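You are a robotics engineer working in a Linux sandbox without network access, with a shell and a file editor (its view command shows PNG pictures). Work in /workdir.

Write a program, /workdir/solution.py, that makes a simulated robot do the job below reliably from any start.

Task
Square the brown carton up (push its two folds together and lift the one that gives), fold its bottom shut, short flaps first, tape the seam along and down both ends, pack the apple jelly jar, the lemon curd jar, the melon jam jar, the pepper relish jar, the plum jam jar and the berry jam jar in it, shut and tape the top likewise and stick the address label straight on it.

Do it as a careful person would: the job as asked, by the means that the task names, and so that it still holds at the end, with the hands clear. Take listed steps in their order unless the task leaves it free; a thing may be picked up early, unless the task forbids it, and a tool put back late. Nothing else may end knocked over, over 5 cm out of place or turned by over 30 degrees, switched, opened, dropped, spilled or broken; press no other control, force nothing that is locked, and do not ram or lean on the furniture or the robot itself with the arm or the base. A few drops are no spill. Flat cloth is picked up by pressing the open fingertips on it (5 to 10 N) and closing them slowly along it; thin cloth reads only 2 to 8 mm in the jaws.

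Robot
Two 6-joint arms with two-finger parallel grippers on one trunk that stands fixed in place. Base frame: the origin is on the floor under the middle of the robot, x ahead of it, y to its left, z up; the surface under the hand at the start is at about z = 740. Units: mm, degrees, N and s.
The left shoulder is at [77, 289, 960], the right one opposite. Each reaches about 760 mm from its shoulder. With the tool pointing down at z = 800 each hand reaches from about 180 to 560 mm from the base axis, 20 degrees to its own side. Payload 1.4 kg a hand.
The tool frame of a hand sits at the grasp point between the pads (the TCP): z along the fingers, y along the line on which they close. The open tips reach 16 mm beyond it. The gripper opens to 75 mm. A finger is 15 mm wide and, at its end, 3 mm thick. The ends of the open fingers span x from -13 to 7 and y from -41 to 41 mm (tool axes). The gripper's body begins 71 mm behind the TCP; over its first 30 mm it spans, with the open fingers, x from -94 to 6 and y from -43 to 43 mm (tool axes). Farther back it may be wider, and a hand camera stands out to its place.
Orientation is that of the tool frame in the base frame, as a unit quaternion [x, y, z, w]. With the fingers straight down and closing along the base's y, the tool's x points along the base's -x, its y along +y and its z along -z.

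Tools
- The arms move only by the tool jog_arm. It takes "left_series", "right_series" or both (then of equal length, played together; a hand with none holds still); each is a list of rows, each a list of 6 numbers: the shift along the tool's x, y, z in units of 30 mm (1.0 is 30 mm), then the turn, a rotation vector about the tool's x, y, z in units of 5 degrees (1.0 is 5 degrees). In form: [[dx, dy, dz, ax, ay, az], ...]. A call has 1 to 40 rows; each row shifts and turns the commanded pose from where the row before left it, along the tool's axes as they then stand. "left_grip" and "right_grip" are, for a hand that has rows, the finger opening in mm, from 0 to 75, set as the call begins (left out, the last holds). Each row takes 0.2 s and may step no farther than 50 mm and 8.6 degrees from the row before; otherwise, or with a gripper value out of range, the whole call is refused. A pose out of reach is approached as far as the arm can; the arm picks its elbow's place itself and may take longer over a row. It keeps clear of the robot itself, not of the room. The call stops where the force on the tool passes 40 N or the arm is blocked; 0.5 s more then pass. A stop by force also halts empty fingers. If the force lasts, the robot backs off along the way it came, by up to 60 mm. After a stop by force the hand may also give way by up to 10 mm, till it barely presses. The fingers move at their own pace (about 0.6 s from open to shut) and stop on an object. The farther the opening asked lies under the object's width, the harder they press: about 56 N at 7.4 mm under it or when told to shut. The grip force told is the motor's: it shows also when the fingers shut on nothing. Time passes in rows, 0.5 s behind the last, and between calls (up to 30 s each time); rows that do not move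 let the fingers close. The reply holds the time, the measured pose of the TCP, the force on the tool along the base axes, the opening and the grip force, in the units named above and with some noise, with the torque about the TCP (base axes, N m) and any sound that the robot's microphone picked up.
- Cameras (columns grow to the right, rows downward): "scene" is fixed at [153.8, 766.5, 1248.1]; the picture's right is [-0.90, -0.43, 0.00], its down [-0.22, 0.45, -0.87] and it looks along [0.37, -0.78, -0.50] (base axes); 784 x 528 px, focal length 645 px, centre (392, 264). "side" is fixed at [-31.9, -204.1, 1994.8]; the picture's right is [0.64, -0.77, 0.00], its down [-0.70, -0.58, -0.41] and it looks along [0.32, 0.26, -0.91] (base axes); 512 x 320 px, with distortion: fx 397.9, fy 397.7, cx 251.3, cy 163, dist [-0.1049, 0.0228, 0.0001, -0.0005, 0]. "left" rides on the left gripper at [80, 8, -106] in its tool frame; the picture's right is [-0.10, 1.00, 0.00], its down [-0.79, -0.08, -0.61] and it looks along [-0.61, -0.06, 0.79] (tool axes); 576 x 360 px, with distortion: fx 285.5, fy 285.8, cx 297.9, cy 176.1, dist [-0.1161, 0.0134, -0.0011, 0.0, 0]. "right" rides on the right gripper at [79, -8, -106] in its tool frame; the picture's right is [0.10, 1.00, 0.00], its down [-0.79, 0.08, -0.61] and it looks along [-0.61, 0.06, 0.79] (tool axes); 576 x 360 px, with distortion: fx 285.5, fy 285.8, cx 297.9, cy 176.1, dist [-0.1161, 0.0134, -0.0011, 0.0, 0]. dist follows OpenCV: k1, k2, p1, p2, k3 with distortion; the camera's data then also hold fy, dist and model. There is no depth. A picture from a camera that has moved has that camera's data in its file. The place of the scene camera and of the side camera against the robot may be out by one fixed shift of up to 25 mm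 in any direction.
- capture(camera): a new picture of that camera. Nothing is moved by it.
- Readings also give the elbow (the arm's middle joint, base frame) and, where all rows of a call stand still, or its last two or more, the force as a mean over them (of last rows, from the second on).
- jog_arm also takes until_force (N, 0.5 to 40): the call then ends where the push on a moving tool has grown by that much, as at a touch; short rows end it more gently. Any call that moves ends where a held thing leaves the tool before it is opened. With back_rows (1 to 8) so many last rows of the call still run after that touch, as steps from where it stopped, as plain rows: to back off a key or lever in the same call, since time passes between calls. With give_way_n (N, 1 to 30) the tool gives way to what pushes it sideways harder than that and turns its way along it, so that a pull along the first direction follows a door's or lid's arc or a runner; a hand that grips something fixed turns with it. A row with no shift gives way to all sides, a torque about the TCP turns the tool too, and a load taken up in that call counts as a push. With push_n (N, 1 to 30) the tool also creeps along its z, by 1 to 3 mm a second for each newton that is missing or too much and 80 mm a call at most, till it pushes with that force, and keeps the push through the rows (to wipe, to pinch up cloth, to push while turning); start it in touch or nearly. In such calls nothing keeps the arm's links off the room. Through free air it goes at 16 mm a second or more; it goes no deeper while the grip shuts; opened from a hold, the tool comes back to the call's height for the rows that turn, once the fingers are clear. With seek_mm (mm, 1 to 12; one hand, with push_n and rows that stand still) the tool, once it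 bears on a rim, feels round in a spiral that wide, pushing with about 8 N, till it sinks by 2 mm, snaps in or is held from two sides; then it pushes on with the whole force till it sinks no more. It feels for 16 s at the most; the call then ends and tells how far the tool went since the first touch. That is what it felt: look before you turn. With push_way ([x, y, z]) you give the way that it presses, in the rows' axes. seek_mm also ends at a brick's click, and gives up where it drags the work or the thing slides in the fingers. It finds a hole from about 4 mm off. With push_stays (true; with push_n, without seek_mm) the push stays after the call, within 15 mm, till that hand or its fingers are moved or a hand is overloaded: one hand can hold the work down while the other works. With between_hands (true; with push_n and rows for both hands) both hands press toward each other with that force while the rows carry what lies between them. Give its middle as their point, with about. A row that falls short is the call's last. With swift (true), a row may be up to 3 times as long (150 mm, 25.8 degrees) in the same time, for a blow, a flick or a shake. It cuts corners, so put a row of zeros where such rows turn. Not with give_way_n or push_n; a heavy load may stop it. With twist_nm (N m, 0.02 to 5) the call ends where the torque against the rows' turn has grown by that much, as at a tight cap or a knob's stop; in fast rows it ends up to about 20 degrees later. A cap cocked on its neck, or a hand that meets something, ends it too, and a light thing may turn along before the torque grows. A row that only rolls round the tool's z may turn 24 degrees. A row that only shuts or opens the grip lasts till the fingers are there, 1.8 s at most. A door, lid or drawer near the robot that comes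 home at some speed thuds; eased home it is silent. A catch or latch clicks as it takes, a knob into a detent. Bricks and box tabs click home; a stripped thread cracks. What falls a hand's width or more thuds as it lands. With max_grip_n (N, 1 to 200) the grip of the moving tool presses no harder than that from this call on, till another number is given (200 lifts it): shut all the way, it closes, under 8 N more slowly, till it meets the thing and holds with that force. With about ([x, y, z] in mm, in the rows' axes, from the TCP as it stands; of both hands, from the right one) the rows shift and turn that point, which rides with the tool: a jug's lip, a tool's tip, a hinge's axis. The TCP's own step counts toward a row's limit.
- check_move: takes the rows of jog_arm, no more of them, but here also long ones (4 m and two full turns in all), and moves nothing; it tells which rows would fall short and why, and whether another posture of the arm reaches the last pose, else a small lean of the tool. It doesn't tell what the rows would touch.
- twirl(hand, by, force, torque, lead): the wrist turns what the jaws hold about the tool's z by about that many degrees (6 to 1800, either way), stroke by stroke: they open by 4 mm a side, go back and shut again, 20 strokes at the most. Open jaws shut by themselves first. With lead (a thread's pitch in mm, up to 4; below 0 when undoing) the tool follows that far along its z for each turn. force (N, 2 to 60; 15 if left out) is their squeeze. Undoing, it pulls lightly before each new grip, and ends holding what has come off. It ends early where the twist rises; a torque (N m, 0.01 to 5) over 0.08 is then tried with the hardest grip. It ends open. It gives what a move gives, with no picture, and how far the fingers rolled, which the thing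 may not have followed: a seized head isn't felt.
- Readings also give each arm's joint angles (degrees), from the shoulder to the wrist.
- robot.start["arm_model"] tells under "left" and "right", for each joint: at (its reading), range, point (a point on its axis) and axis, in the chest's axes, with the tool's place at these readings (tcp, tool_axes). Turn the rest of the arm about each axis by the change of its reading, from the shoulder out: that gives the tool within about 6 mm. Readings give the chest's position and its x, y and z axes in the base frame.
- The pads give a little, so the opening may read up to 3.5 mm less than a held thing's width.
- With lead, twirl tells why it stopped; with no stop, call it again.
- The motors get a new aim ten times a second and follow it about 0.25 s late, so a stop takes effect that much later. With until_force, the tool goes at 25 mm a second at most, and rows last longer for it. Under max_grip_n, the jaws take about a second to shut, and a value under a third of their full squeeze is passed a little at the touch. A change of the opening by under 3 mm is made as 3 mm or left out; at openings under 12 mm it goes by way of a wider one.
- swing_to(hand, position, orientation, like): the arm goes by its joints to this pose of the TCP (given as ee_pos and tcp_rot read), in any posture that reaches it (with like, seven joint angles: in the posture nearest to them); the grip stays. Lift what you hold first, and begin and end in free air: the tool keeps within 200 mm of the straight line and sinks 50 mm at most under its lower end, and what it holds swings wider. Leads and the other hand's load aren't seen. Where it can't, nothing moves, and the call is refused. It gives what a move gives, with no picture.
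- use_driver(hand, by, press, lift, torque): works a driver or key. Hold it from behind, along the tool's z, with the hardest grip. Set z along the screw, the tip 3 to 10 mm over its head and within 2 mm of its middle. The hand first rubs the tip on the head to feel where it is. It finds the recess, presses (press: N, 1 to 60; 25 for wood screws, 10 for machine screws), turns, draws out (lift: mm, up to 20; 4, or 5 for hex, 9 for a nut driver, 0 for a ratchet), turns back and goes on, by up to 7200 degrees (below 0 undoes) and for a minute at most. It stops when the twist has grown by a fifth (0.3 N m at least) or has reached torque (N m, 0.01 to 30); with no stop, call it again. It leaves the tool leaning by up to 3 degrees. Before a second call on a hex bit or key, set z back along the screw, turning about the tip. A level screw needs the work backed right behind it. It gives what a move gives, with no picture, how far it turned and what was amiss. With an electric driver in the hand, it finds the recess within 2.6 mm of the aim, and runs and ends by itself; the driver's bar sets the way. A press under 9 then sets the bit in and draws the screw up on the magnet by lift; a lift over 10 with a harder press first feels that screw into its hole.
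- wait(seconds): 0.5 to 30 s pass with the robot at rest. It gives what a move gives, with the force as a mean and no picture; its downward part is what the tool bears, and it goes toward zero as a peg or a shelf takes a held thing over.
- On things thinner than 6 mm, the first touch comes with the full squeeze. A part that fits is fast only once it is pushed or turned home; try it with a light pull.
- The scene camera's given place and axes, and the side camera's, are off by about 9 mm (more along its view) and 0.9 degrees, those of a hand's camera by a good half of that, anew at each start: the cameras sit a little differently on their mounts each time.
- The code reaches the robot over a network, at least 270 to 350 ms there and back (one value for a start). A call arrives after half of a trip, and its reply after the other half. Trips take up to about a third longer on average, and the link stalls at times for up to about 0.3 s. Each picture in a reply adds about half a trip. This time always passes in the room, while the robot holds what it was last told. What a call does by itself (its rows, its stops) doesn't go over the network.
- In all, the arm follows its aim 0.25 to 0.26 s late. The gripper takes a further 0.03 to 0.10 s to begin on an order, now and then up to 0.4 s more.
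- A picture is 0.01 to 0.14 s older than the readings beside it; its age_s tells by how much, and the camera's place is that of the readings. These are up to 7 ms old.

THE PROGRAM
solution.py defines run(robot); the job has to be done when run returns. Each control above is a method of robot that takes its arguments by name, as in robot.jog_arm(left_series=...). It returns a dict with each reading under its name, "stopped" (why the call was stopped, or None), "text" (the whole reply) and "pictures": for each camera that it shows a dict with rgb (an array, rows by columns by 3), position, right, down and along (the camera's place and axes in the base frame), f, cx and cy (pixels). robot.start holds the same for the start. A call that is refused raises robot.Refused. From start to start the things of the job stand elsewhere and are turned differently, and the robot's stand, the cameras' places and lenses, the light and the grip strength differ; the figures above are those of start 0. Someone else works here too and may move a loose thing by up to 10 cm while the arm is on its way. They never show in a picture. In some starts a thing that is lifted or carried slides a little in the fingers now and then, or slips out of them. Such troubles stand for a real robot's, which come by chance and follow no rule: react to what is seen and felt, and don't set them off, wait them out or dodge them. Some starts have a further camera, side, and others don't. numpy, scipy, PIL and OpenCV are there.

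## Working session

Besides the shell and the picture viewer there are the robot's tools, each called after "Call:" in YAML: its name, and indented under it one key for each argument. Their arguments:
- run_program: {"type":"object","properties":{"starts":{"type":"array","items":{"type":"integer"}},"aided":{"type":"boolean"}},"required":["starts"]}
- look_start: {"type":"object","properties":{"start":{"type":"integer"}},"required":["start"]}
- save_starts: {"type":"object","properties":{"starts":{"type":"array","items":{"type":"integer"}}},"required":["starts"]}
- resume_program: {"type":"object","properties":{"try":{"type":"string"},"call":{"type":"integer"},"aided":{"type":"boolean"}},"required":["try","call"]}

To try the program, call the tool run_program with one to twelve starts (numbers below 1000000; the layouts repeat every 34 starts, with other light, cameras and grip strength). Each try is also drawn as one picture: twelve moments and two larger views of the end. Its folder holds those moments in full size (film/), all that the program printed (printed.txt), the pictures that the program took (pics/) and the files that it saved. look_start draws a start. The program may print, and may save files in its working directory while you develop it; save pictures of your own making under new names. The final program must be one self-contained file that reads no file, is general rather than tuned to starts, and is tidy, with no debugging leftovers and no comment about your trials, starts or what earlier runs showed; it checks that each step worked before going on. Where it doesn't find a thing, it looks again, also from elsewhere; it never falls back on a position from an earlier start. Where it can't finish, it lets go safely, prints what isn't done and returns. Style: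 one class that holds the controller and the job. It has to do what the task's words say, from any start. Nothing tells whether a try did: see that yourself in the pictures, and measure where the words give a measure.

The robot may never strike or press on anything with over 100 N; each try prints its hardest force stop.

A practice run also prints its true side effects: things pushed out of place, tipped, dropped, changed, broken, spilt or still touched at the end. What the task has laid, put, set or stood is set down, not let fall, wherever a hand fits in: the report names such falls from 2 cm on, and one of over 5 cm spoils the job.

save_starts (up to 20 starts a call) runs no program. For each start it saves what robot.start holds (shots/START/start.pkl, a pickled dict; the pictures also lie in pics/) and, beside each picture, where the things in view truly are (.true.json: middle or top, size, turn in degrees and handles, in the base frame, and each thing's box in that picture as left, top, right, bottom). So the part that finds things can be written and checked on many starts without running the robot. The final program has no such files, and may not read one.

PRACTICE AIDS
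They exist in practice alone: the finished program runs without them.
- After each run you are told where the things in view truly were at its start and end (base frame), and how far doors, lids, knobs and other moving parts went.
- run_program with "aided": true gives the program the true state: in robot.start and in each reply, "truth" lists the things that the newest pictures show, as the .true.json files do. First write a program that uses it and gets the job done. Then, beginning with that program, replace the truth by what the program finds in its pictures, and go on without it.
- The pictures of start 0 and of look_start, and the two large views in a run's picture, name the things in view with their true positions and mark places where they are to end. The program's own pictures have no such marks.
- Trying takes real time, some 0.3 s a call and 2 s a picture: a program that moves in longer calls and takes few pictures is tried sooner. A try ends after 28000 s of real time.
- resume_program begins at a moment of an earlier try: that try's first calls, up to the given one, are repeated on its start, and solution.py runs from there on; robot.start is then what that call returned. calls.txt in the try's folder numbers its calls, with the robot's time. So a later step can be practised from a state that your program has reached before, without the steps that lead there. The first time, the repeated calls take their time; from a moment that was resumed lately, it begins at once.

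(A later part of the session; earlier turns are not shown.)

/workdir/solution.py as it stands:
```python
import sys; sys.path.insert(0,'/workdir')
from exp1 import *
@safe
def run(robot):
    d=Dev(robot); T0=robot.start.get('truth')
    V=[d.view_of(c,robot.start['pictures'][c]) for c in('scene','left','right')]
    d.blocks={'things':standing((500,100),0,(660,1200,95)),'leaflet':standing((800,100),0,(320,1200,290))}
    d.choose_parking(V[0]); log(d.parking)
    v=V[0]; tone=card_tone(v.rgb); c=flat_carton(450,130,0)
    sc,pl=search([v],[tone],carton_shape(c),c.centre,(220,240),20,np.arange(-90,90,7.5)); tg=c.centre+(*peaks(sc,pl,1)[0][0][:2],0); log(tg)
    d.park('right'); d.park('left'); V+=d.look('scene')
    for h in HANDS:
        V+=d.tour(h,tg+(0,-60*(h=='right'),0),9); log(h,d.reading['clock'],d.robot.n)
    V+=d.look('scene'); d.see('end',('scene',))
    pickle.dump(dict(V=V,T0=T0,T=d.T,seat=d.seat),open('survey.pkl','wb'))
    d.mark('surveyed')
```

```bash
cd /workdir; cat src/50_seeing.py
```

```text
    # ------------------------------------------------------------ seeing

    def view_of(self, camera, picture):
        """A picture as a view; a hand's camera is placed by the arm's joints."""
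        rgb, f, centre = rectified(picture, self.gains[camera])
        p, R = camera_pose(picture)
        arms = np.vstack([arm_balls(h, self.posture(h), self.balls(h)) for h in HANDS])
        if camera in HANDS:
            seat, seat_axes = self.seat[camera]
            state = self.links(camera, inverse(camera, p - R @ seat_axes.T @ seat, R @ seat_axes.T)[0])
        else:
            state = (p, R)
        view = self.located(View(camera, rgb, p, R, f, centre, arms, state, {}), self.error)
        if camera in HANDS:
            own = moved(self.balls(camera), *true_pose(camera, state, self.error[camera]))
            other = OTHER[camera]
            arms = np.vstack([own, arm_balls(other, self.posture(other), self.balls(other))])
        return view._replace(arms=arms[np.linalg.norm(arms[:, :3] - view.p, axis=1) > arms[:, 3] + 32])

    def located(self, view, error):
        """A view with its camera where the errors put it."""
        if view.camera in HANDS:
            (p, R), (seat, seat_axes) = true_pose(view.camera, view.state, error[view.camera]), self.seat[view.camera]
            mount = error[view.camera][MOUNT]
            return view._replace(p=p + R @ (seat + mount[:3]), R=R @ turn(mount[3:]) @ seat_axes)
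        (p, R), off = view.state, error[view.camera]
        return view._replace(p=p + off[:3], R=turn(off[3:]) @ R)

    def look(self, *cameras):
        return [self.view_of(c, self.robot.capture(camera=c)["pictures"][c]) for c in cameras]

    def viewpoints(self, hand, target, distances):
        """Free way points from which a hand's camera sees a target past the fingers, with their postures."""
        seat, seat_axes = self.seat[hand]
        sight, clearance = seat_axes @ unit(vec(0, -0.2, 1)), self.clearance(hand)
        for azimuth, tilt, roll, distance in product(range(-180, 180, 20), (0.01, 15, 30, 45), range(-180, 180, 30), distances):
            R = lean(azimuth, tilt, roll)
            way = Way(target - R @ (seat + sight * distance), R)
            if (R @ sight)[2] < -0.65:
                q, margin = inverse(hand, way.p, R)
                if margin > 8 and clearance(q) > CLEAR:
                    yield way, q

    def park(self, *hands):
        for hand in hands:
            self.travel(hand, self.parking[hand])

    def choose_parking(self, scene):
        """Places for idle hands from which they hide little of the table from the scene camera."""
        spots = vec(*product(range(300, 601, 50), range(-200, 301, 50), (760, 860)))
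        for hand in HANDS:
            ways = [Way(shoulder(hand) + rz(azimuth * SIDE[hand]) @ vec(out, 0, up), lean(azimuth * SIDE[hand], tilt))
                    for azimuth in (10, 30, 50, 75) for out, up, tilt in ((260, 30, 0), (300, 110, 25), (320, 220, 55))]
            seen = [visible(scene._replace(arms=arm_balls(hand, inverse(hand, *way[:2])[0], self.balls(hand))), spots).mean()
                    for way in ways]
            self.parking[hand] = ways[np.argmax(seen + np.linspace(0.05, 0, len(ways)))]

    def tour(self, hand, target, count):
        """Pictures of a target from postures that differ as much as may be."""
        ways, postures = zip(*self.viewpoints(hand, target, (290, 360, 440)))
        postures = np.array(postures) * (1.5, 1.5, 1.5, 1, 1, 0.5)
        chosen = [np.linalg.norm(postures - postures.mean(0), axis=1).argmin()]
        while len(chosen) < count:
            chosen.append(np.linalg.norm(postures[:, None] - postures[chosen], axis=2).min(1).argmax())
        views, last = [], chosen[0]
        while chosen:
            last = chosen.pop(np.linalg.norm(postures[chosen] - postures[last], axis=1).argmin())
            self.travel(hand, ways[last], grip=75)
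            self.rest(hand)
            views += self.look(hand)
        self.park(hand)
        return views

    def inspect(self, hand, target, distance=330, rank=0):
        """A picture of a target, from above if that can be had; rank picks other viewpoints."""
        now = self.posture(hand)
        sight = self.seat[hand][1][:, 2]
        ways = sorted(self.viewpoints(hand, target, (distance, 1.25 * distance, 1.6 * distance)), key=lambda w:
                      np.linalg.norm(w[1] - now) / 2 + 150 * (w[0].R @ sight)[2] + np.linalg.norm(w[0].p - target) / 3)
        if not ways:
            return []
        self.travel(hand, ways[rank * 7 % len(ways)][0])
        self.rest(hand)
        return self.look(hand)

    # ------------------------------------------------------------ finding things

    def candidates(self, name, views, near, reach, step, turns=(0,), count=1):
        """The likeliest places (x, y, yaw) of a thing around a place, each with its score."""
        shape, tone, _ = KINDS[name]
        found = peaks(*search(views, tone, placed(shape, *near),
                              vec(*near[:2], TABLE + 40), reach, step, turns), count)
        return [(near + change, score) for change, score in found]

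    def refined(self, name, views, rough):
        """A thing's place fitted to its edges, and the share of them that was found."""
        shape, tone, _ = KINDS[name]
        points = placed(shape, *rough).points
        views = sorted(views, key=lambda v: -visible(v, points).mean() * unit(v.p - points[0])[2] / np.linalg.norm(v.p - points[0]))
        return fit(views[:6], tone, lambda v: placed(shape, *v), rough,
                   (10, 10, 0 if name in JAR_HUES else 5), (6, 4, 3), slack=1.5)

    def find(self, name, views, near, reach, turns=(0,), step=6, least=0.3):
        """Look for a thing in pictures and note its place; False if it is not there."""
        for rough, score in self.candidates(name, views, near, reach, step, turns):
            where, share = self.refined(name, views, rough)
            self.note(name, score, share)
            if score > least and share > least / 1.5:
                self.places[name] = where
                return True
        return False

    def find_jars(self, views, near, reach):
        """Look for jars, told apart by their lids, and note their places; gives the names of those seen."""
        seen = {}
        for rough, score in self.candidates("apple jelly", views, vec(*near[:2], 0), reach, 4, count=9):
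            where, share = self.refined("apple jelly", views, rough)
            lid = colours_at(views, circle(vec(*where[:2], JAR_TOP), 20.5).points)
            self.note('jar', score, share)
            if score > 0.25 and share > 0.3 and len(lid):
                hue, saturation, _ = cv2.cvtColor(np.float32(lid[None] / 255), cv2.COLOR_RGB2HSV)[0].T
                votes = {name: np.mean((abs(wrap(hue - own)) < 14) & (saturation > 0.15)) for name, own in JAR_HUES.items()}
                name = max(votes, key=votes.get)
                if votes[name] > 0.5:
                    seen.setdefault(name, where)
        self.places.update(seen)
        return set(seen)

    # ------------------------------------------------------------ calibrating

    def flat_edges(self, view):
        """The flat carton's edges in a picture whose camera may be some degrees out."""
        tone, rough = lit_card_tone, self.places["flat"]
        start = [*self.candidates("flat", [view], rough, 70, 10, np.arange(-15, 16, 3)), (rough, 0)][0][0]

        def model(v):
            return posed(FLAT_OUTLINE._replace(points=FLAT_OUTLINE.points - Z * TABLE),
                         vec(v[0], v[1], TABLE + v[3]), turn((v[4], v[5], 0)) @ rz(v[2]))
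        values, share = fit([view], tone, model, np.r_[start, NONE], (25, 25, 4, 15, 3, 3), (16, 10, 6, 4, 3), 0)
        return [(view, {"flat": snap(view, tone, model(values), 3)})] if share > 0.5 else []

    def edges_in(self, views, names, reach):
        """For each view the edges near where these things are expected."""
        shapes = {name: placed(KINDS[name].shape, *self.places[name]) for name in names}
        return [(view, {name: snap(self.located(view, self.error), KINDS[name].tone, shapes[name], reach)
                        for name in names}) for view in views]

    def bundle(self, sightings, tips):
        """Fit the errors of arms and cameras, and the things' places, to the edges and fingertips seen."""
        names = list(sightings[0][1])
        start = {**self.error, **{name: self.places[name] for name in names}}
        ends = np.cumsum([len(part) for part in start.values()])[:-1]

        def misses(values):
            trial = dict(zip(start, np.split(values, ends)))
            points = {name: KINDS[name].shape.points @ rz(trial[name][2]).T + (*trial[name][:2], 0) for name in names}
            out = []
            for view, edges in sightings:
                view = self.located(view, trial)
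                out += [misfit(view, points[name], edges[name]) / 3 for name in names]
            for hand, (view, pixels) in tips.items():
                p, R = true_pose(hand, view.state, trial[hand])
                out += [(project(self.located(view, trial), p + FINGERS[:, 0, 1] @ R.T) - pixels).ravel() / 3] * 20
            return np.concatenate(out)
        values = np.concatenate(list(start.values()))
        mean = np.concatenate([part * (name in names) for name, part in start.items()])
        spread = np.concatenate([ARM_SPREAD, ARM_SPREAD, SCENE_SPREAD] + [(90, 90, 20)] * len(names))
        for scale in (1.5, 0.5, 0.25):
            values = adjust(misses, values, mean, spread, scale, rounds=1)
        for name, part in zip(start, np.split(values, ends)):
            (self.places if name in names else self.error)[name] = part
        self.way = {hand: Way(*self.pose(hand)) for hand in HANDS}
        return np.mean(np.abs(misses(values)) < 0.5)

    def calibrate(self, views, rough):
        """Find the arms' errors and the flat carton from the hands' pictures of it; gives the fingertips' pixels."""
        found = self.candidates("flat", views[::2], rough, 120, 20, np.arange(-90, 90, 7.5))
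        self.require(found, "the flat carton is not to be seen")
        self.places["flat"] = found[0][0]
        tips = {}
        for hand in HANDS:
            own = [view for view in views if view.camera == hand]
            expected = project(own[0]._replace(p=self.seat[hand][0], R=self.seat[hand][1]), FINGERS)
            tips[hand] = own[0], np.array([edges[0, 1] + finger_shift(own, edges) for edges in expected])
        sightings = sum((self.flat_edges(view) for view in views), [])
        self.require(len(sightings) > len(views) / 2, "the flat carton's edges are not clear")
        self.bundle(sightings, tips)
        views, flat = [self.located(view, self.error) for view in views], self.places["flat"]
        self.places["flat"] = min((flat, flat + (0, 0, 180)),
                                  key=lambda turned: colours_at(views, placed(FLAT_SLITS, *turned).points).mean())
        self.require(self.bundle(self.edges_in(views, ["flat"], 6), tips) > 0.7, "the pictures of the carton disagree")
        return tips

    def align_scene(self, scene, names):
        """Shift the scene camera so that it sees things about where the hands found them."""
        scene = self.located(scene, self.error)
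        results = [search([scene], KINDS[name].tone, placed(KINDS[name].shape, *self.places[name]),
                          vec(*self.places[name][:2], TABLE), 72, 6) for name in names]
        total = sum(ndimage.maximum_filter(score, (1, 3, 3)) + score for score, _ in results)
        self.error["scene"][:2] -= results[0][1].reshape(-1, 3)[total.argmax(), :2]

    def tours(self):
        """Both hands' pictures of the flat carton, taken while it lay still."""
        for _ in range(3):
            before = self.look("scene")[0]
            found = self.candidates("flat", [before], vec(450, 130, 0), (220, 240), 20, np.arange(-90, 90, 7.5))
            self.require(found, "the flat carton is not to be seen")
            rough = found[0][0]
            views = [view for hand in HANDS for view in self.tour(hand, vec(rough[0], rough[1] + 30 * SIDE[hand] - 30, TABLE), 9)]
            after = self.look("scene")[0]
            spots = vec(*product(range(-240, 241, 4), range(-240, 241, 4), [TABLE + 10])) + (*rough[:2], 0)
            pixels = project(after, spots[visible(after, spots)])
            if np.mean(abs(tone_at(after, lit_card_tone, pixels) - tone_at(before, lit_card_tone, pixels)) > 0.6) < 0.012:
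                return views, after, rough
        raise self.Failed("the carton does not lie still")

    def survey(self):
        """Calibrate arms and cameras and find everything on the table."""
        self.choose_parking(self.view_of("scene", self.robot.start["pictures"]["scene"]))
        self.park(*HANDS)
        views, scene, rough = self.tours()
        tips = self.calibrate(views, rough)
        views = [self.located(view, self.error) for view in views]
        turns = np.arange(-40, 41, 8)
        for rank in range(4):
            for hand, targets in (("right", ((340, -170), (600, -140))), ("left", ((640, 40), (490, 420)))):
                views += sum((self.inspect(hand, vec(*target, TABLE + 40), rank=rank) for target in targets), [])
                self.park(hand)
            self.find("table edge", views, vec(270, 0, 0), (150, 0), least=0.1)
            self.find("leaflet", views, vec(770, 130, 0), (180, 200), turns[2:-2], 14)
            self.find("gun", views, vec(520, 430, 0), (220, 200), turns, 12)
            self.find("label", views, vec(640, -150, 0), (200, 180), turns, 8)
            self.find_jars(views, (500, -50), 340)
            missing = [name for name in KINDS if name not in self.places]
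            if not missing:
                break
        self.require(not missing, "not found: " + ", ".join(missing))
        names = ["flat", "gun", "label", *JAR_HUES]
        self.align_scene(scene, names)
        for reach in (7, 3):
            self.bundle(self.edges_in(views + [scene], names, reach), tips)
        del self.places["clutter"]
```

```bash
cd /workdir; cat exp1.py; cat dev.py
```

```text
from dev import *
L,R=HANDS
def tl(h,t,x=380): return rx(-SIDE[h]*t)@ry(-np.interp(x,[400,520],[0,25]))@DOWN
def feel(d,hands,force,tries=3):
    """press with force, re-anchoring on the measured point"""
    for i in range(tries):
        ws={}
        for h in hands:
            w=d.way[h]; f=np.array(force[h],float); u=unit(f); p=w.p+w.R@w.at
            ws[h]=[place(p+u*((d.point(h,w.at)-p)@u),w.R,f,w.at)]
        d.move(ws)
    return {h:d.point(h,d.way[h].at) for h in hands}
def opencarton(d,x,yA):
    y={L:yA,R:yA-360}; O={h:tl(h,18,x) for h in HANDS}
    d.swing({h:place([x,y[h]+SIDE[h]*14,815],O[h]) for h in HANDS},grip={L:0,R:0})
    d.move({h:[place([x,y[h]+SIDE[h]*14,755],O[h])] for h in HANDS},step=12); d.settle(L,R)
    d.move({h:[place([x,y[h]+SIDE[h]*14,740],O[h],[0,0,-3])] for h in HANDS},step=5)
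    P=feel(d,HANDS,{h:[0,0,-3] for h in HANDS},2)
    for h in HANDS: d.error[h][BASE][2]+=740-P[h][2]; log(d.error[h][BASE])
    d.move({h:[place([x,y[h]+SIDE[h]*14,744],O[h]),place([x,y[h]+SIDE[h]*2,743],O[h],[0,-SIDE[h]*4,0])] for h in HANDS},step=4)
    P=feel(d,HANDS,{h:[0,-SIDE[h]*5,0] for h in HANDS},1); y0={h:P[h][1] for h in HANDS}; log(y0)
    def at(th,F):
        s=np.interp(th,[55,90],[0,70]); t=np.interp(th,[60,90],[18,34]); up=np.interp(th,[45,58],[0,12])
        return {L:[place([x,y0[L]-s-up*cos(th)/max(sin(th),.5),743+up],tl(L,t,x),[0,-F,0])],R:[place([x,y0[R]-s+150*(1-cos(th)),743+148*sin(th)-np.interp(th,[50,90],[0,14])],tl(R,np.interp(th,[50,90],[18,28]),x),[0,F,0])]}
    for F,th in ((11.5,0),(11.5,10),(10,20),(6,35),(4,50),(3,58),(3,70),(3,80),(3,94)): d.move(at(th,F),step=5); th>15 and d.see(th)
    w=d.way[R]; p=w.p+w.R@TIP
    d.move({R:[place(p+[0,-45,-5],w.R),place(p+[0,-110,-25],w.R),place(p+[0,-150,-25],w.R),place(p+[0,-150,60],w.R)],L:[d.shifted(L,[0,0,0]),d.shifted(L,[0,0,0]),d.shifted(L,[0,30,10]),d.shifted(L,[0,60,80])]},step=5); d.see('free')
def jarR(h,P,tilt,roll=0):
    v=P-shoulder(h); return rz(atan(v[1],v[0]))@ry(-tilt)@DOWN@rz(roll)
def movejar(d,h,P,Q,tilt,roll=0):
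    P=vec(*P[:2],764); Q=vec(*Q[:2],766); O=jarR(h,P,tilt,roll); O2=jarR(h,Q,tilt,roll); at=vec(-3,0,4)
    d.swing({h:place(P+Z*80,O,at=at)},grip={h:75}); d.go(h,place(P+Z*45,O,at=at),exact=True); d.go(h,place(P,O,at=at),step=10)
    log('jar',d.grip(h,40),d.reading[h+'_grasp_force']); d.holding=h; f0=np.array(d.reading[h+'_ft_force'])
    d.load[h]=(1.2,at); d.go(h,place(P+Z*80,O,at=at)); log(f0,d.reading[h+'_ft_force'],d.pose(h)[0]-d.way[h].p)
    d.swing({h:place(Q+Z*80,O2,at=at)}); d.go(h,place(Q+Z*15,O2,at=at)); d.load[h]=(0,at); d.go(h,place(Q-Z*3,O2,at=at),step=5); d.holding=None
    d.grip(h,75); d.go(h,place(Q+Z*80,O2,at=at))

def force(d,h):
    "force at the tool point from the servo lag"
    q=d.joints(h); tau=(d.aim[h]-q-FRICTION*d.sense[h])/GIVE; at=d.way[h].at
    J=np.array([torques(h,q,f,at) for f in np.eye(3)]).T; W=GIVE/FRICTION
    return np.linalg.lstsq(J*W[:,None],tau*W,rcond=None)[0]
def aimed(az,t,x):
    "tool z tilted t toward az, tool x as near as may be to x"
    z=rz(az)@ry(-t)@(-Z); return frame(z,cross(z,x))
def boxof(d):
    o,F,th=tube(d.T); e,n,a=F.T; s=cos(th)*e+sin(th)*n
    return o+105*e+75*s,e,n,a
CORE=vec(-3,0,13)
def flapway(c,out,a,half,h,phi,O,r=62,side=NONE,F=0,off=0):
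    "tip on the outer face of the flap hinged at c+out*half+a*h"
    u=a*cos(phi)-out*sin(phi); w=-out*cos(phi)-a*sin(phi)
    return place(c+out*half+a*h+side+u*r-w*(9+off),O,w*F,at=CORE)
def gunway(d,h,p,az,lam,F=NONE): return place(p,gunR(az,lam)@d.gunR.T,F,d.roller)
def gunlog(d,h,c,e,n,a):
    p,O=d.pose(h); t=d.T.get('red tape gun'); r=d.point(h,d.roller)-c; s=f'      roller {np.array([-r@e,r@n,r@a])} F {force(d,h)}'
    if t and t['fresh']:
        q,G=gun_true(d.T,O@d.gunR); r=q-c; s+=f' true {np.array([-r@e,r@n,r@a])} lam {atan(G[:,0]@e,-G[:,0]@a):.0f} side {G[:,0]@n*57:.0f} op {d.opening(h)}'
    log(s)
def gunfix(d,h):
    "aided: take the true grasp"
    d.cap('scene'); p,O=d.pose(h); q,G=gun_true(d.T,O@d.gunR); w=d.way[h]; d.roller=O.T@(q-p); d.gunR=O.T@G; d.way[h]=w._replace(at=d.roller)
def lean_on(d,h,way,tries=1,step=4):
    "go to a way point and take the depth along its force from where the hand is"
    d.go(h,way,step=step)
    for _ in range(tries):
        u=unit(way.force); dep=(d.point(h,way.at)-way.p-way.R@way.at)@u; way=way._replace(p=way.p+u*dep); d.go(h,way,step=step)
    return way
def sq(h,P,e,beta,al=12,F=0,off=0):
    n=cross(Z,e); u=-Z*cos(beta)+n*sin(beta); i=e*SIDE[h]; z=i*cos(al)+u*sin(al); x=-i*sin(al)+u*cos(al)
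    return place(P-i*(109+off),np.column_stack([x,cross(z,x),z]),i*F,at=vec(-8,0,16))
JAT=vec(-3,0,0)
def pickjar(d,h,P,t,others,z=777):
    best=None
    for az in range(-180,180,10):
        O=lean(az,t); w=place(vec(*P[:2],z),O,at=JAT); m=min(margin(h,[w,place(vec(*P[:2],z+60),O,at=JAT)]),20)
        g=min([gap(moved(hand_balls(h,75),w.p,O),np.array([[o[0],o[1],762,30]])) for o in others]+[20])
        sc=min(m,g)-abs(wrap(az-60))/100
        if best is None or sc>best[0]: best=(sc,az,O)
    sc,az,O=best; log('pick',P,t,az,round(sc)); P=vec(*P[:2],z)
    d.travel(h,place(P+Z*50,O,at=JAT),grip=75,exact=True); d.go(h,place(P,O,at=JAT),step=10,exact=True)
    log('jar',d.grip(h,40)); d.holding=h; d.load[h]=(2.5,JAT); d.carried[h]=np.array([[*(JAT+O.T@Z*-16),33]]); d.go(h,place(P+Z*70,O,at=JAT))

def world(d,top=252/2+53.5,but=()):
    d.blocks={'feeder':standing((576,-159),-90,(120,118,80)),'leaflet':standing((760,150),0,(220,440,270)),'gun':standing((400,452),0,(320,130,62))}
    for k,t in d.T.items():
        if 'jar' in k and k not in but: d.blocks[k]=standing(t['centre'],0,(50,50,44))
    c,e,n,a=boxof(d); d.blocks['box']=standing(c,atan(e[1],e[0]),(220,160,top))
def flat(az,p,side=1):
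    "fingers closing in the vertical plane; camera to the left (side=1)"
    z=rz(az)@ry(p)@X; x=rz(az)@Y*side; return np.column_stack([x,cross(z,x),z])

def pickjar2(d,h,key,t,z=772):
    P=np.array(d.T[key]['centre']); best=None; cl=d.clearance(h,75,but=[key])
    for az in range(-180,180,10):
        O=lean(az,t); ws=[place(vec(*P[:2],zz),O,at=JAT) for zz in (z,z+70)]; m=min(margin(h,ws),20)
        if m<3: continue
        g=min(min(cl(inverse(h,w.p,w.R)[0]) for w in ws),20); sc=min(m,g)-abs(wrap(az-60))/100
        if best is None or sc>best[0]: best=(sc,az,O)
    sc,az,O=best; log('pick',P,t,az,round(sc)); P=vec(*P[:2],z)
    d.travel(h,place(P+Z*50,O,at=JAT),grip=75,exact=True); d.go(h,place(P,O,at=JAT),step=10,exact=True)
    log('jar',d.grip(h,40)); d.holding=h; d.load[h]=(2.5,JAT); d.carried[h]=np.array([[*(JAT+O.T@Z*-12),33]]); d.go(h,place(P+Z*70,O,at=JAT))
import sys,glob,pickle,os; sys.path.insert(0,'/workdir')
from packer import *
import packer
np.set_printoptions(precision=1,suppress=True,linewidth=200)
LOG=None
def log(*a):
    global LOG
    if LOG is None: LOG=open('log.txt','w')
    print(*a,file=LOG,flush=True)
def gunR(az,lam):
    m=rz(az)[:,0]; gx=-(Z*cos(lam)+m*sin(lam)); gy=-m*cos(lam)+Z*sin(lam)
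    return np.column_stack([gx,gy,cross(gx,gy)])
def gun_true(T,R0):
    t=T['red tape gun']; c=np.array(t['centre']); hd=np.array(t['handles'][0])-c
    def res(w):
        R=turn(w)@R0; a=t['yaw']
        return np.r_[R@[-93.8,-16.9,0]-hd,(np.degrees(np.arccos(R[2,2]))-t['tilt'])*1.5,(R[1,0]*cos(a)-R[0,0]*sin(a))*100,w/50]
    R=turn(least_squares(res,np.zeros(3),diff_step=None,x_scale=1).x)@R0
    return c+R@[141.5,-50.5,0],R
class Counter:
    def __init__(s,robot): s.r=robot; s.n=0
    def __getattr__(s,k):
        
        if k=='spy': return None
        f=getattr(s.r,k)
        if k in('start','Refused'): return f
        def g(*a,**kw):
            s.n+=1; r=f(*a,**kw)
            if k=='jog_arm' and getattr(s,'spy',None): s.spy(kw,r)
            return r
        return g
class Abort(Exception): pass
def safe(f):
    def run(robot):
        try: f(robot)
        except Abort: pass
    return run
class Dev(Packer):
    verbose=False; strict=True; holding=None
    def __init__(s,robot,state=None):
        robot=Counter(robot); s.T={}
        if state:
            s.carried={h:np.zeros((0,4)) for h in HANDS}; s.blocks={}; s.__dict__.update(pickle.load(open('/workdir/runs/'+state+'.state','rb'))); robot.n=s.calls; s.robot=robot
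            if 'left_ee_pos' in robot.start:
                log('resumed',state,'drift',[np.array(robot.start[h+'_ee_pos'])-s.reading[h+'_ee_pos'] for h in HANDS])
        else: super().__init__(robot)
    def spy(s,kw,r):
        s.reading=r
        for h in HANDS:
            if h+'_series' in kw:
                q=s.joints(h); p0,R0=forward(h,s.aim[h]); p1,R1=forward(h,q); rows=np.array(kw[h+'_series'])
                log('   ',s.robot.n,h[0],len(rows),'cmd',round(np.linalg.norm(rows[:,:3].sum(0))*30),'lag',round(np.linalg.norm(p0-p1)),round(np.linalg.norm(turn_of(R0.T@R1))),s.aim[h]-q,'p',p1,'F',np.array(r[h+'_ft_force']),r['clock'])
    def mark(s,name):
        s.reading=s.robot.wait(seconds=0.5); s.calls=s.robot.n; s.reading={k:v for k,v in s.reading.items() if k not in('pictures','truth')}
        pickle.dump({k:v for k,v in s.__dict__.items() if k!='robot'},open(name+'.state','wb')); log('MARK',name,'call',s.calls,'t',s.reading['clock'])
    def play(s,aims,*a,**k):
        w={h:s.way[h] for h in aims}; ok=super().play(aims,*a,**k)
        ex=[l for l in s.reading['text'].split('\n') if l and not l.startswith(('clock','left_','right_','chest','left joints','right joints','stops so far','stopped in'))]
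        if s.verbose:
            for h in aims: log(f"  t={s.reading['clock']} {h[0]} at={s.point(h,w[h].at)} err={s.point(h,w[h].at)-w[h].p-w[h].R@w[h].at} F={np.array(s.reading[h+'_ft_force'])} op={s.opening(h)}")
        if ex or not ok: log('   !!',s.robot.n,(s.reading['stopped'] or '')[:90],ex)
        if not ok and s.strict and not k.get('until_force'): s.see('ABORT'); raise Abort()
        return ok
    def solve(s,h,w):
        q=super().solve(h,w); m=inverse(h,w.p,w.R)[1]
        if m<0 and s.robot.n!=getattr(s,'_w',0): s._w=s.robot.n; log('   UNREACH',h,w.p,q,round(m))
        return q
    def cap(s,*cs):
        for c in cs:
            r=s.robot.capture(camera=c); s.pic=r['pictures'][c]
            for t in r.get('truth',[]): s.T[t['name']]=dict(t,fresh=True)
    def see(s,tag='',cams=('scene',)):
        for t in s.T.values(): t['fresh']=False
        s.cap(*cams); o=[]
        for k,t in sorted(s.T.items()):
            if not t['fresh']: continue
            if 'carton' in k and 'leaflet' not in k:
                n=''.join(w[0] for w in k[13:].split())
                if 'now' in t: o.append(f"{n}={t['now']:.0f}")
                elif not n: o.append(f"root={t['centre']} yaw={t['yaw']} tilt={t['tilt']}")
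                elif n!='i': o.append(str(t))
            elif not any(w in k for w in('jar','label','gun','leaflet')): o.append(str(t))
        log('T',tag,*o)
    def start0(s):
        s.error['left'][OFFSET]=[.38,.26,.28,.16,-.11,-.98]; s.error['left'][SAG]=[0,0,.28,.07,.2,0]; s.error['left'][BASE]=[13.8,6.4,10.8]
        s.error['right'][OFFSET]=[.03,.16,.97,-.86,.33,-2.1]; s.error['right'][SAG]=[0,0,-.13,.35,.76,0]
        for h in HANDS: s.resync(h)
def parts(th,fl):
    e,n,a=np.eye(3); s=cos(th)*e+sin(th)*n; si=sin(th)*e-cos(th)*n
    W={'front':(105*e,n,89,51.5),'back':(105*e+150*s,-n,89,51.5),'left':(75*s,si,85,47.5),'right':(210*e+75*s,-si,85,47.5)}
    o={}
    for k,(c,inn,far,h) in W.items():
        o['brown carton'+('' if k=='front' else f' {k} wall')]=c
        for end,sg in(('bottom',1),('top',-1)):
            nm=f'brown carton {k} {end} flap'; f=fl.get(nm,0); o[nm]=c+sg*a*(h+(far-h)*cos(f))+inn*(far-h)*sin(f)
    return o
def tube(T):
    """origin (corner A, mid height), frame (e,n,a), theta from fresh truth"""
    F={k:t for k,t in T.items() if t['fresh']}
    th=[t['now'] if 'back' not in k else 180-t['now'] for k,t in F.items() if k.endswith(' wall')]; th=np.mean(th)
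    P=parts(th,{k:t['now'] for k,t in F.items() if 'flap' in k}); ks=[k for k in P if k in F]
    A=np.array([P[k] for k in ks]); B=np.array([F[k]['centre'] for k in ks],float)
    R=Rotation.align_vectors(B-B.mean(0),A-A.mean(0))[0].as_matrix(); o=B.mean(0)-R@A.mean(0)
    return o,R,th
def margin(h,ways): return round(min(inverse(h,w.p,w.R)[1] for w in ways))
def fresh(robot):
    r=robot.wait(seconds=0.5)
    for h in HANDS: r=robot.swing_to(hand=h,position=r[h+'_ee_pos'],orientation=r[h+'_tcp_rot']) if not globals().__setitem__('_a'+h,(r[h+'_ee_pos'],r[h+'_tcp_rot'])) else 0
    d=Dev(robot); d.reading=r; d.start0(); d.error['left'][BASE][2]=2.
    for h in HANDS:
        p,q=globals()['_a'+h]; d.aim[h]=inverse(h,np.array(p),Rotation.from_quat(q).as_matrix())[0]
    return d
```

```bash
cd /workdir; for r in 036 039 041 042 045 050; do echo "=== $r"; tail -n +3 runs/${r}_start0/solution.py; done
```

```text
=== 036
N0=43
@safe
def run(robot):
    d=fresh(robot); d.robot.n=N0+3; d.see('dragged')
    c=d.T['brown carton']['centre']; opencarton(d,c[0],c[1]+105)
    d.swing({R:place([330,-280,950],DOWN),L:place([330,380,950],DOWN)})
    d.see('lying',('scene','side')); o,F,th=tube(d.T); log(o,th); d.mark('lying'); h=R
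    e,n,a=F.T; beta=30; droop=15
    P=o+150*(cos(th)*e+sin(th)*n)+75*e+a*(126-22)
    O=turn(-e*droop)@turn(Z*beta)@frame(-a,n*1.0)
    if O[:,0]@e<0: O=O@rz(180)
    at=vec(-3,0,8); log(P,margin(h,[place(P+a*50,O,at=at),place(P,O,at=at)]))
    d.swing({h:place(P+a*60+Z*70+e*40,O,at=at)},grip={h:40}); d.go(h,place(P+a*45,O,at=at),exact=True); d.go(h,place(P,O,at=at),step=8); d.see('around',('scene','right'))
    log(d.grip(h,0)); d.see('pinched'); d.holding=h
    P1=vec(460,20,740+251-22)
    for t in (.2,.4,.6,.8,1):
        d.go(h,place(P*(1-t)+P1*t+Z*(60*sin(180*t)+10*t),turn(-e*(90-droop)*t)@O,at=at),step=12); d.see(t)
    d.go(h,d.shifted(h,[0,0,-14]),step=5); d.see('down'); d.holding=None
    d.grip(h,30); d.go(h,d.shifted(h,-50*d.way[h].R[:,2])); d.see('standing',('scene','side')); log(*tube(d.T)); d.mark('standing')
=== 039
def force(d,h):
    "force at the tool point from the servo lag"
    q=d.joints(h); tau=(d.aim[h]-q-FRICTION*d.sense[h])/GIVE; at=d.way[h].at
    J=np.array([torques(h,q,f,at) for f in np.eye(3)]).T; W=GIVE/FRICTION
    return np.linalg.lstsq(J*W[:,None],tau*W,rcond=None)[0]
@safe
def run(robot):
    d=Dev(robot,'036_start0/standing'); o,F,th=tube(d.T); e,n,a=F.T; at=vec(-3,0,8)
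    d.go(R,place([400,-60,1030],lean(35,30)),place([370,-200,1020],lean(30,35)))
    P=o+e*35+a*(126-22); O=turn(n*-15)@frame(-a,n)
    if O[:,0]@e>0: O=O@rz(180)
    d.swing({L:place(P+Z*55+[0,90,0],O,at=at)},grip={L:40}); d.go(L,place(P+Z*50,O,at=at),exact=True); d.go(L,place(P,O,at=at),step=10); log(d.grip(L,0)); d.see('pinch'); d.mark('pinch')
    o,F,th=tube(d.T); e,n,a=F.T
    B=o+210*e+a*47.5
    def tip(th,phi,r=62,off=0,F=0):
        s=cos(th)*e+sin(th)*n; inn=-(sin(th)*e-cos(th)*n)
        u=a*cos(phi)+inn*sin(phi); w=inn*cos(phi)-a*sin(phi)
        return place(B+s*np.interp(phi,[30,80],[50,75])+u*r-w*(9+off),lean(np.interp(th,[45,90],[45,65]),np.interp(phi,[0,120],[45,25])),w*F,at=(-3,0,13))
    log(margin(R,[tip(t,0) for t in (46,60,90)]+[tip(90,p) for p in (45,90,120)]))
    d.swing({R:tip(th,0,off=30)},grip={R:0}); d.settle(R)
    for t,p,f in ((th,0,1),(60,3,2),(75,7,3),(86,12,4),(90,20,4),(90,30,4),(90,50,4),(90,70,4),(90,90,4)):
        d.go(R,tip(t,p,F=f),step=6); d.see((t,p)); log('      F',force(d,R))
    d.mark('flap1')
    d.go(R,*[tip(90,p) for p in (80,60,40,20)],step=6); d.see('back')
    d.go(R,*[tip(90,p,F=4) for p in (40,60,80,100,120,130)],step=8); d.see('130'); log('      F',force(d,R))
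    d.go(R,*[tip(90,p) for p in (110,90,80,60,40,20)],step=6); d.see('back')
    log(*tube(d.T))
=== 041
@safe
def run(robot):
    d=Dev(robot,'039_start0/pinch'); at=vec(-3,0,8)
    d.go(R,place([330,-260,1020],lean(20,35)))
    d.go(L,d.shifted(L,[0,0,8]),d.shifted(L,[-15,-65,8]),d.shifted(L,[-15,-65,0]),step=8); d.see('moved'); d.mark('pinch')
    o,F,th=tube(d.T); e,n,a=F.T
    B=o+210*e+a*47.5
    def tip(th,phi,r=62,off=0,F=0,G=0):
        s=cos(th)*e+sin(th)*n; inn=-(sin(th)*e-cos(th)*n)
        u=a*cos(phi)+inn*sin(phi); w=inn*cos(phi)-a*sin(phi)
        return place(B+s*80+u*r-w*(9+off),aimed(np.interp(th,[45,90],[45,70]),np.interp(phi,[0,90],[45,25]),-inn),w*F+inn*G,at=CORE)
    log(margin(R,[tip(t,0) for t in (46,60,90)]+[tip(90,p) for p in (45,90,120)]))
    d.swing({R:tip(th,0,off=30)},grip={R:0}); d.settle(R)
    for t,p,f,g in ((th,0,1,0),(60,3,2,0),(75,7,3,0),(86,10,3,0),(90,20,4,0),(90,30,4,0),(90,50,4,0.5),(90,70,4,1),(90,85,4,2),(90,100,4,2),(90,115,4,1),(90,130,4,0)):
        d.go(R,tip(t,p,F=f,G=g),step=6); d.see((t,p)); log('      F',force(d,R))
    d.go(R,*[tip(90,p) for p in (110,90,70,50,30)],step=6); d.see('back'); d.mark('flap1')
=== 042
@safe
def run(robot):
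    d=Dev(robot,'041_start0/flap1'); at=vec(-3,0,8)
    d.go(R,d.shifted(R,[-10,-90,50]))
    d.grip(L,40); d.go(L,d.shifted(L,[0,15,50]),place([340,260,1030],lean(0,20))); d.see('free'); c,e,n,a=boxof(d)
    def tip(h,p,**k):
        out=-e*SIDE[h]
        return flapway(c,out,a,105,47.5,p,aimed(-SIDE[h]*70,np.interp(p,[0,90],[45,20]),out),**k)
    P=c-77*n+e*75+a*(126-22); O=turn(n*20)@frame(-a,n)
    if O[:,0]@e<0: O=O@rz(180)
    log(margin(R,[place(P+Z*50,O,at=at),place(P,O,at=at)]))
    d.swing({R:place(P+Z*50+e*15,O,at=at)},grip={R:40}); d.settle(R); d.go(R,place(P,O,at=at),step=10); log(d.grip(R,0)); d.see('pinch'); d.mark('pinchR')
    c,e,n,a=boxof(d)
    d.swing({L:tip(L,0,off=35)},grip={L:0}); d.settle(L)
    for p in (0,15,30,50,70,90,105,118):
        d.go(L,tip(L,p,F=min(3,p/8)),step=6); d.see(p); log('      F',force(d,L))
    d.go(L,*[tip(L,p) for p in (110,90,70,50,30)],step=6); d.see('back'); d.mark('shorts')
    def long(h,out,p,**k):
        return flapway(c,out,a,77,51.5,p,aimed(-SIDE[h]*75,35,-e*SIDE[h]),side=-e*SIDE[h]*55,r=60,**k)
    log(margin(L,[long(L,n,p,off=15) for p in (0,45,90)]))
    w=long(L,n,0,off=20); d.go(L,d.shifted(L,[0,10,50]),Way(w.p+Z*45,w.R),w,exact=True)
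    for p in (0,15,30,50,70,85,92):
        d.go(L,long(L,n,p,F=min(5,p/6),off=-3),step=6); d.see(p); log('      F',force(d,L))
    d.mark('back')
    d.grip(R,40); d.go(R,d.shifted(R,[0,-15,45])); d.see('R free')
    w=long(R,-n,0,off=20); d.go(R,Way(w.p+Z*45,w.R),w,exact=True,grip=0)
    for p in (0,15,30,50,70,85,92):
        d.go(R,long(R,-n,p,F=min(5,p/6),off=-3),step=6); d.see(p); log('      F',force(d,R))
    d.mark('longs')
    d.move({L:[long(L,n,p) for p in (80,60,40)],R:[long(R,-n,p) for p in (80,60,40)]},step=5); d.move({h:[d.shifted(h,[-20,SIDE[h]*100,50])] for h in HANDS}); d.see('released'); d.mark('released')
=== 045
@safe
def run(robot):
    d=Dev(robot,'042_start0/shorts'); c,e,n,a=boxof(d)
    def tip(p,**k): return flapway(c,-e,a,106.5,47.5,p,aimed(-72,64,-e),r=30,side=n*15,**k)
    log(margin(L,[tip(p) for p in (60,95)]))
    d.go(L,tip(40,off=10),tip(60),tip(80,F=3),tip(90,F=5),step=6); d.see('L holds')
    d.grip(R,40); d.go(R,d.shifted(R,[0,-15,50])); d.see('R free'); c,e,n,a=boxof(d)
    O=turn(-e*-20)@frame(-a,-e); log(O)
    def both(h,y,F=0): return place(c+a*(49.5+h)-n*25+e*y,O,-a*F)
    log(margin(R,[both(80,7),both(0,0)]))
    d.swing({R:both(95,20)},grip={R:75}); d.go(R,both(45,7),exact=True); d.see('above',('scene','right'))
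    d.go(R,both(24,6,1),both(13,3,2.5),both(3,1,4),step=5); d.see('both',('scene','right'))
    d.go(L,d.shifted(L,[0,10,15]),d.shifted(L,[0,90,60]),step=8); d.see('L free'); d.mark('both'); c,e,n,a=boxof(d)
    def long(h,out,p,y=55,**k):
        return flapway(c,out,a,77,51.5,p,aimed(-SIDE[h]*80,45,-e*SIDE[h]),side=-e*SIDE[h]*y,r=60,**k)
    log(margin(L,[long(L,n,p,off=15) for p in (0,45,90)]))
    w=long(L,n,0,off=20); d.go(L,Way(w.p+[0,90,10],w.R),w,exact=True)
    for p in (0,15,30,50,65):
        d.go(L,long(L,n,p,F=min(4,p/6),off=-3),step=6); d.see(p); log('      F',force(d,L))
    d.go(R,both(20,0),both(95,30)); d.see('R up')
    d.go(L,long(L,n,80,F=4,off=-3),long(L,n,92,F=7,off=-3),step=6); d.see('back'); d.mark('back'); c,e,n,a=boxof(d)
    w=long(R,-n,0,off=20); d.go(R,Way(w.p+Z*50,w.R),w,exact=True,grip=0)
    for p in (0,15,30,50,70,85,92):
        d.go(R,long(R,-n,p,F=min(5,p/6),off=-3),step=6); d.see(p); log('      F',force(d,R))
    d.mark('longs')
    d.move({L:[long(L,n,p) for p in (80,60,40)],R:[long(R,-n,p) for p in (80,60,40)]},step=5); d.move({h:[d.shifted(h,[-20,SIDE[h]*100,50])] for h in HANDS}); d.see('released'); d.mark('released')
=== 050
@safe
def run(robot):
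    d=Dev(robot,'045_start0/both'); c,e,n,a=boxof(d); at=vec(-3,0,8)
    O=turn(-e*-20)@frame(-a,-e)
    def both(h,y,F=0): return place(c+a*(49.5+h)-n*25+e*y,O,-a*F)
    def pf(p,back=0,dl=22):
        u=a*cos(p)-n*sin(p); z=e*cos(dl)-u*sin(dl)
        return place(c+n*77+a*51.5+u*50-e*90-z*back,frame(z,cross(z,-u)),at=at)
    d.go(L,d.shifted(L,[0,40,10]),pf(0,60),pf(0,40),exact=True,grip=30); d.go(L,pf(0),step=8); log(d.grip(L,0)); d.see('pinched')
    d.go(L,*[pf(p) for p in range(10,61,10)],step=6); d.see(60)
    d.go(R,both(20,0),both(95,30),both(110,150)); d.see('R up')
    d.go(L,pf(50),pf(38)); d.grip(L,30); d.go(L,pf(38,45)); d.see('L free'); c,e,n,a=boxof(d)
    def long(h,out,p,y=0,**k):
        return flapway(c,out,a,77,51.5,p,aimed(-SIDE[h]*60,50,-e*SIDE[h]),side=-e*SIDE[h]*y,r=58,**k)
    w=long(L,n,33,off=20,y=15); d.go(L,Way(w.p+[0,100,20],w.R),w,exact=True,grip=0)
    for p in (33,45,60,75,90):
        w=long(L,n,p,y=15,F=4 if p>33 else 0,off=-1); d.go(L,w._replace(force=w.force-a*(2 if p<90 else 4)),step=6); d.see(p)
    d.mark('back'); c,e,n,a=boxof(d)
    w=long(R,-n,0,off=20); d.go(R,Way(w.p+[0,-100,50],w.R),w,exact=True,grip=0)
    for p in (0,15,30,50,70,85,92):
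        d.go(R,long(R,-n,p,y=15,F=min(5,p/5),off=-1),step=6); d.see(p); log('      F',force(d,R))
    d.move({L:[long(L,n,p,y=15) for p in (80,60,40)],R:[long(R,-n,p,y=15) for p in (80,60,40)]},step=5); d.move({h:[d.shifted(h,[-20,SIDE[h]*100,50])] for h in HANDS}); d.see('released'); d.mark('released')
```

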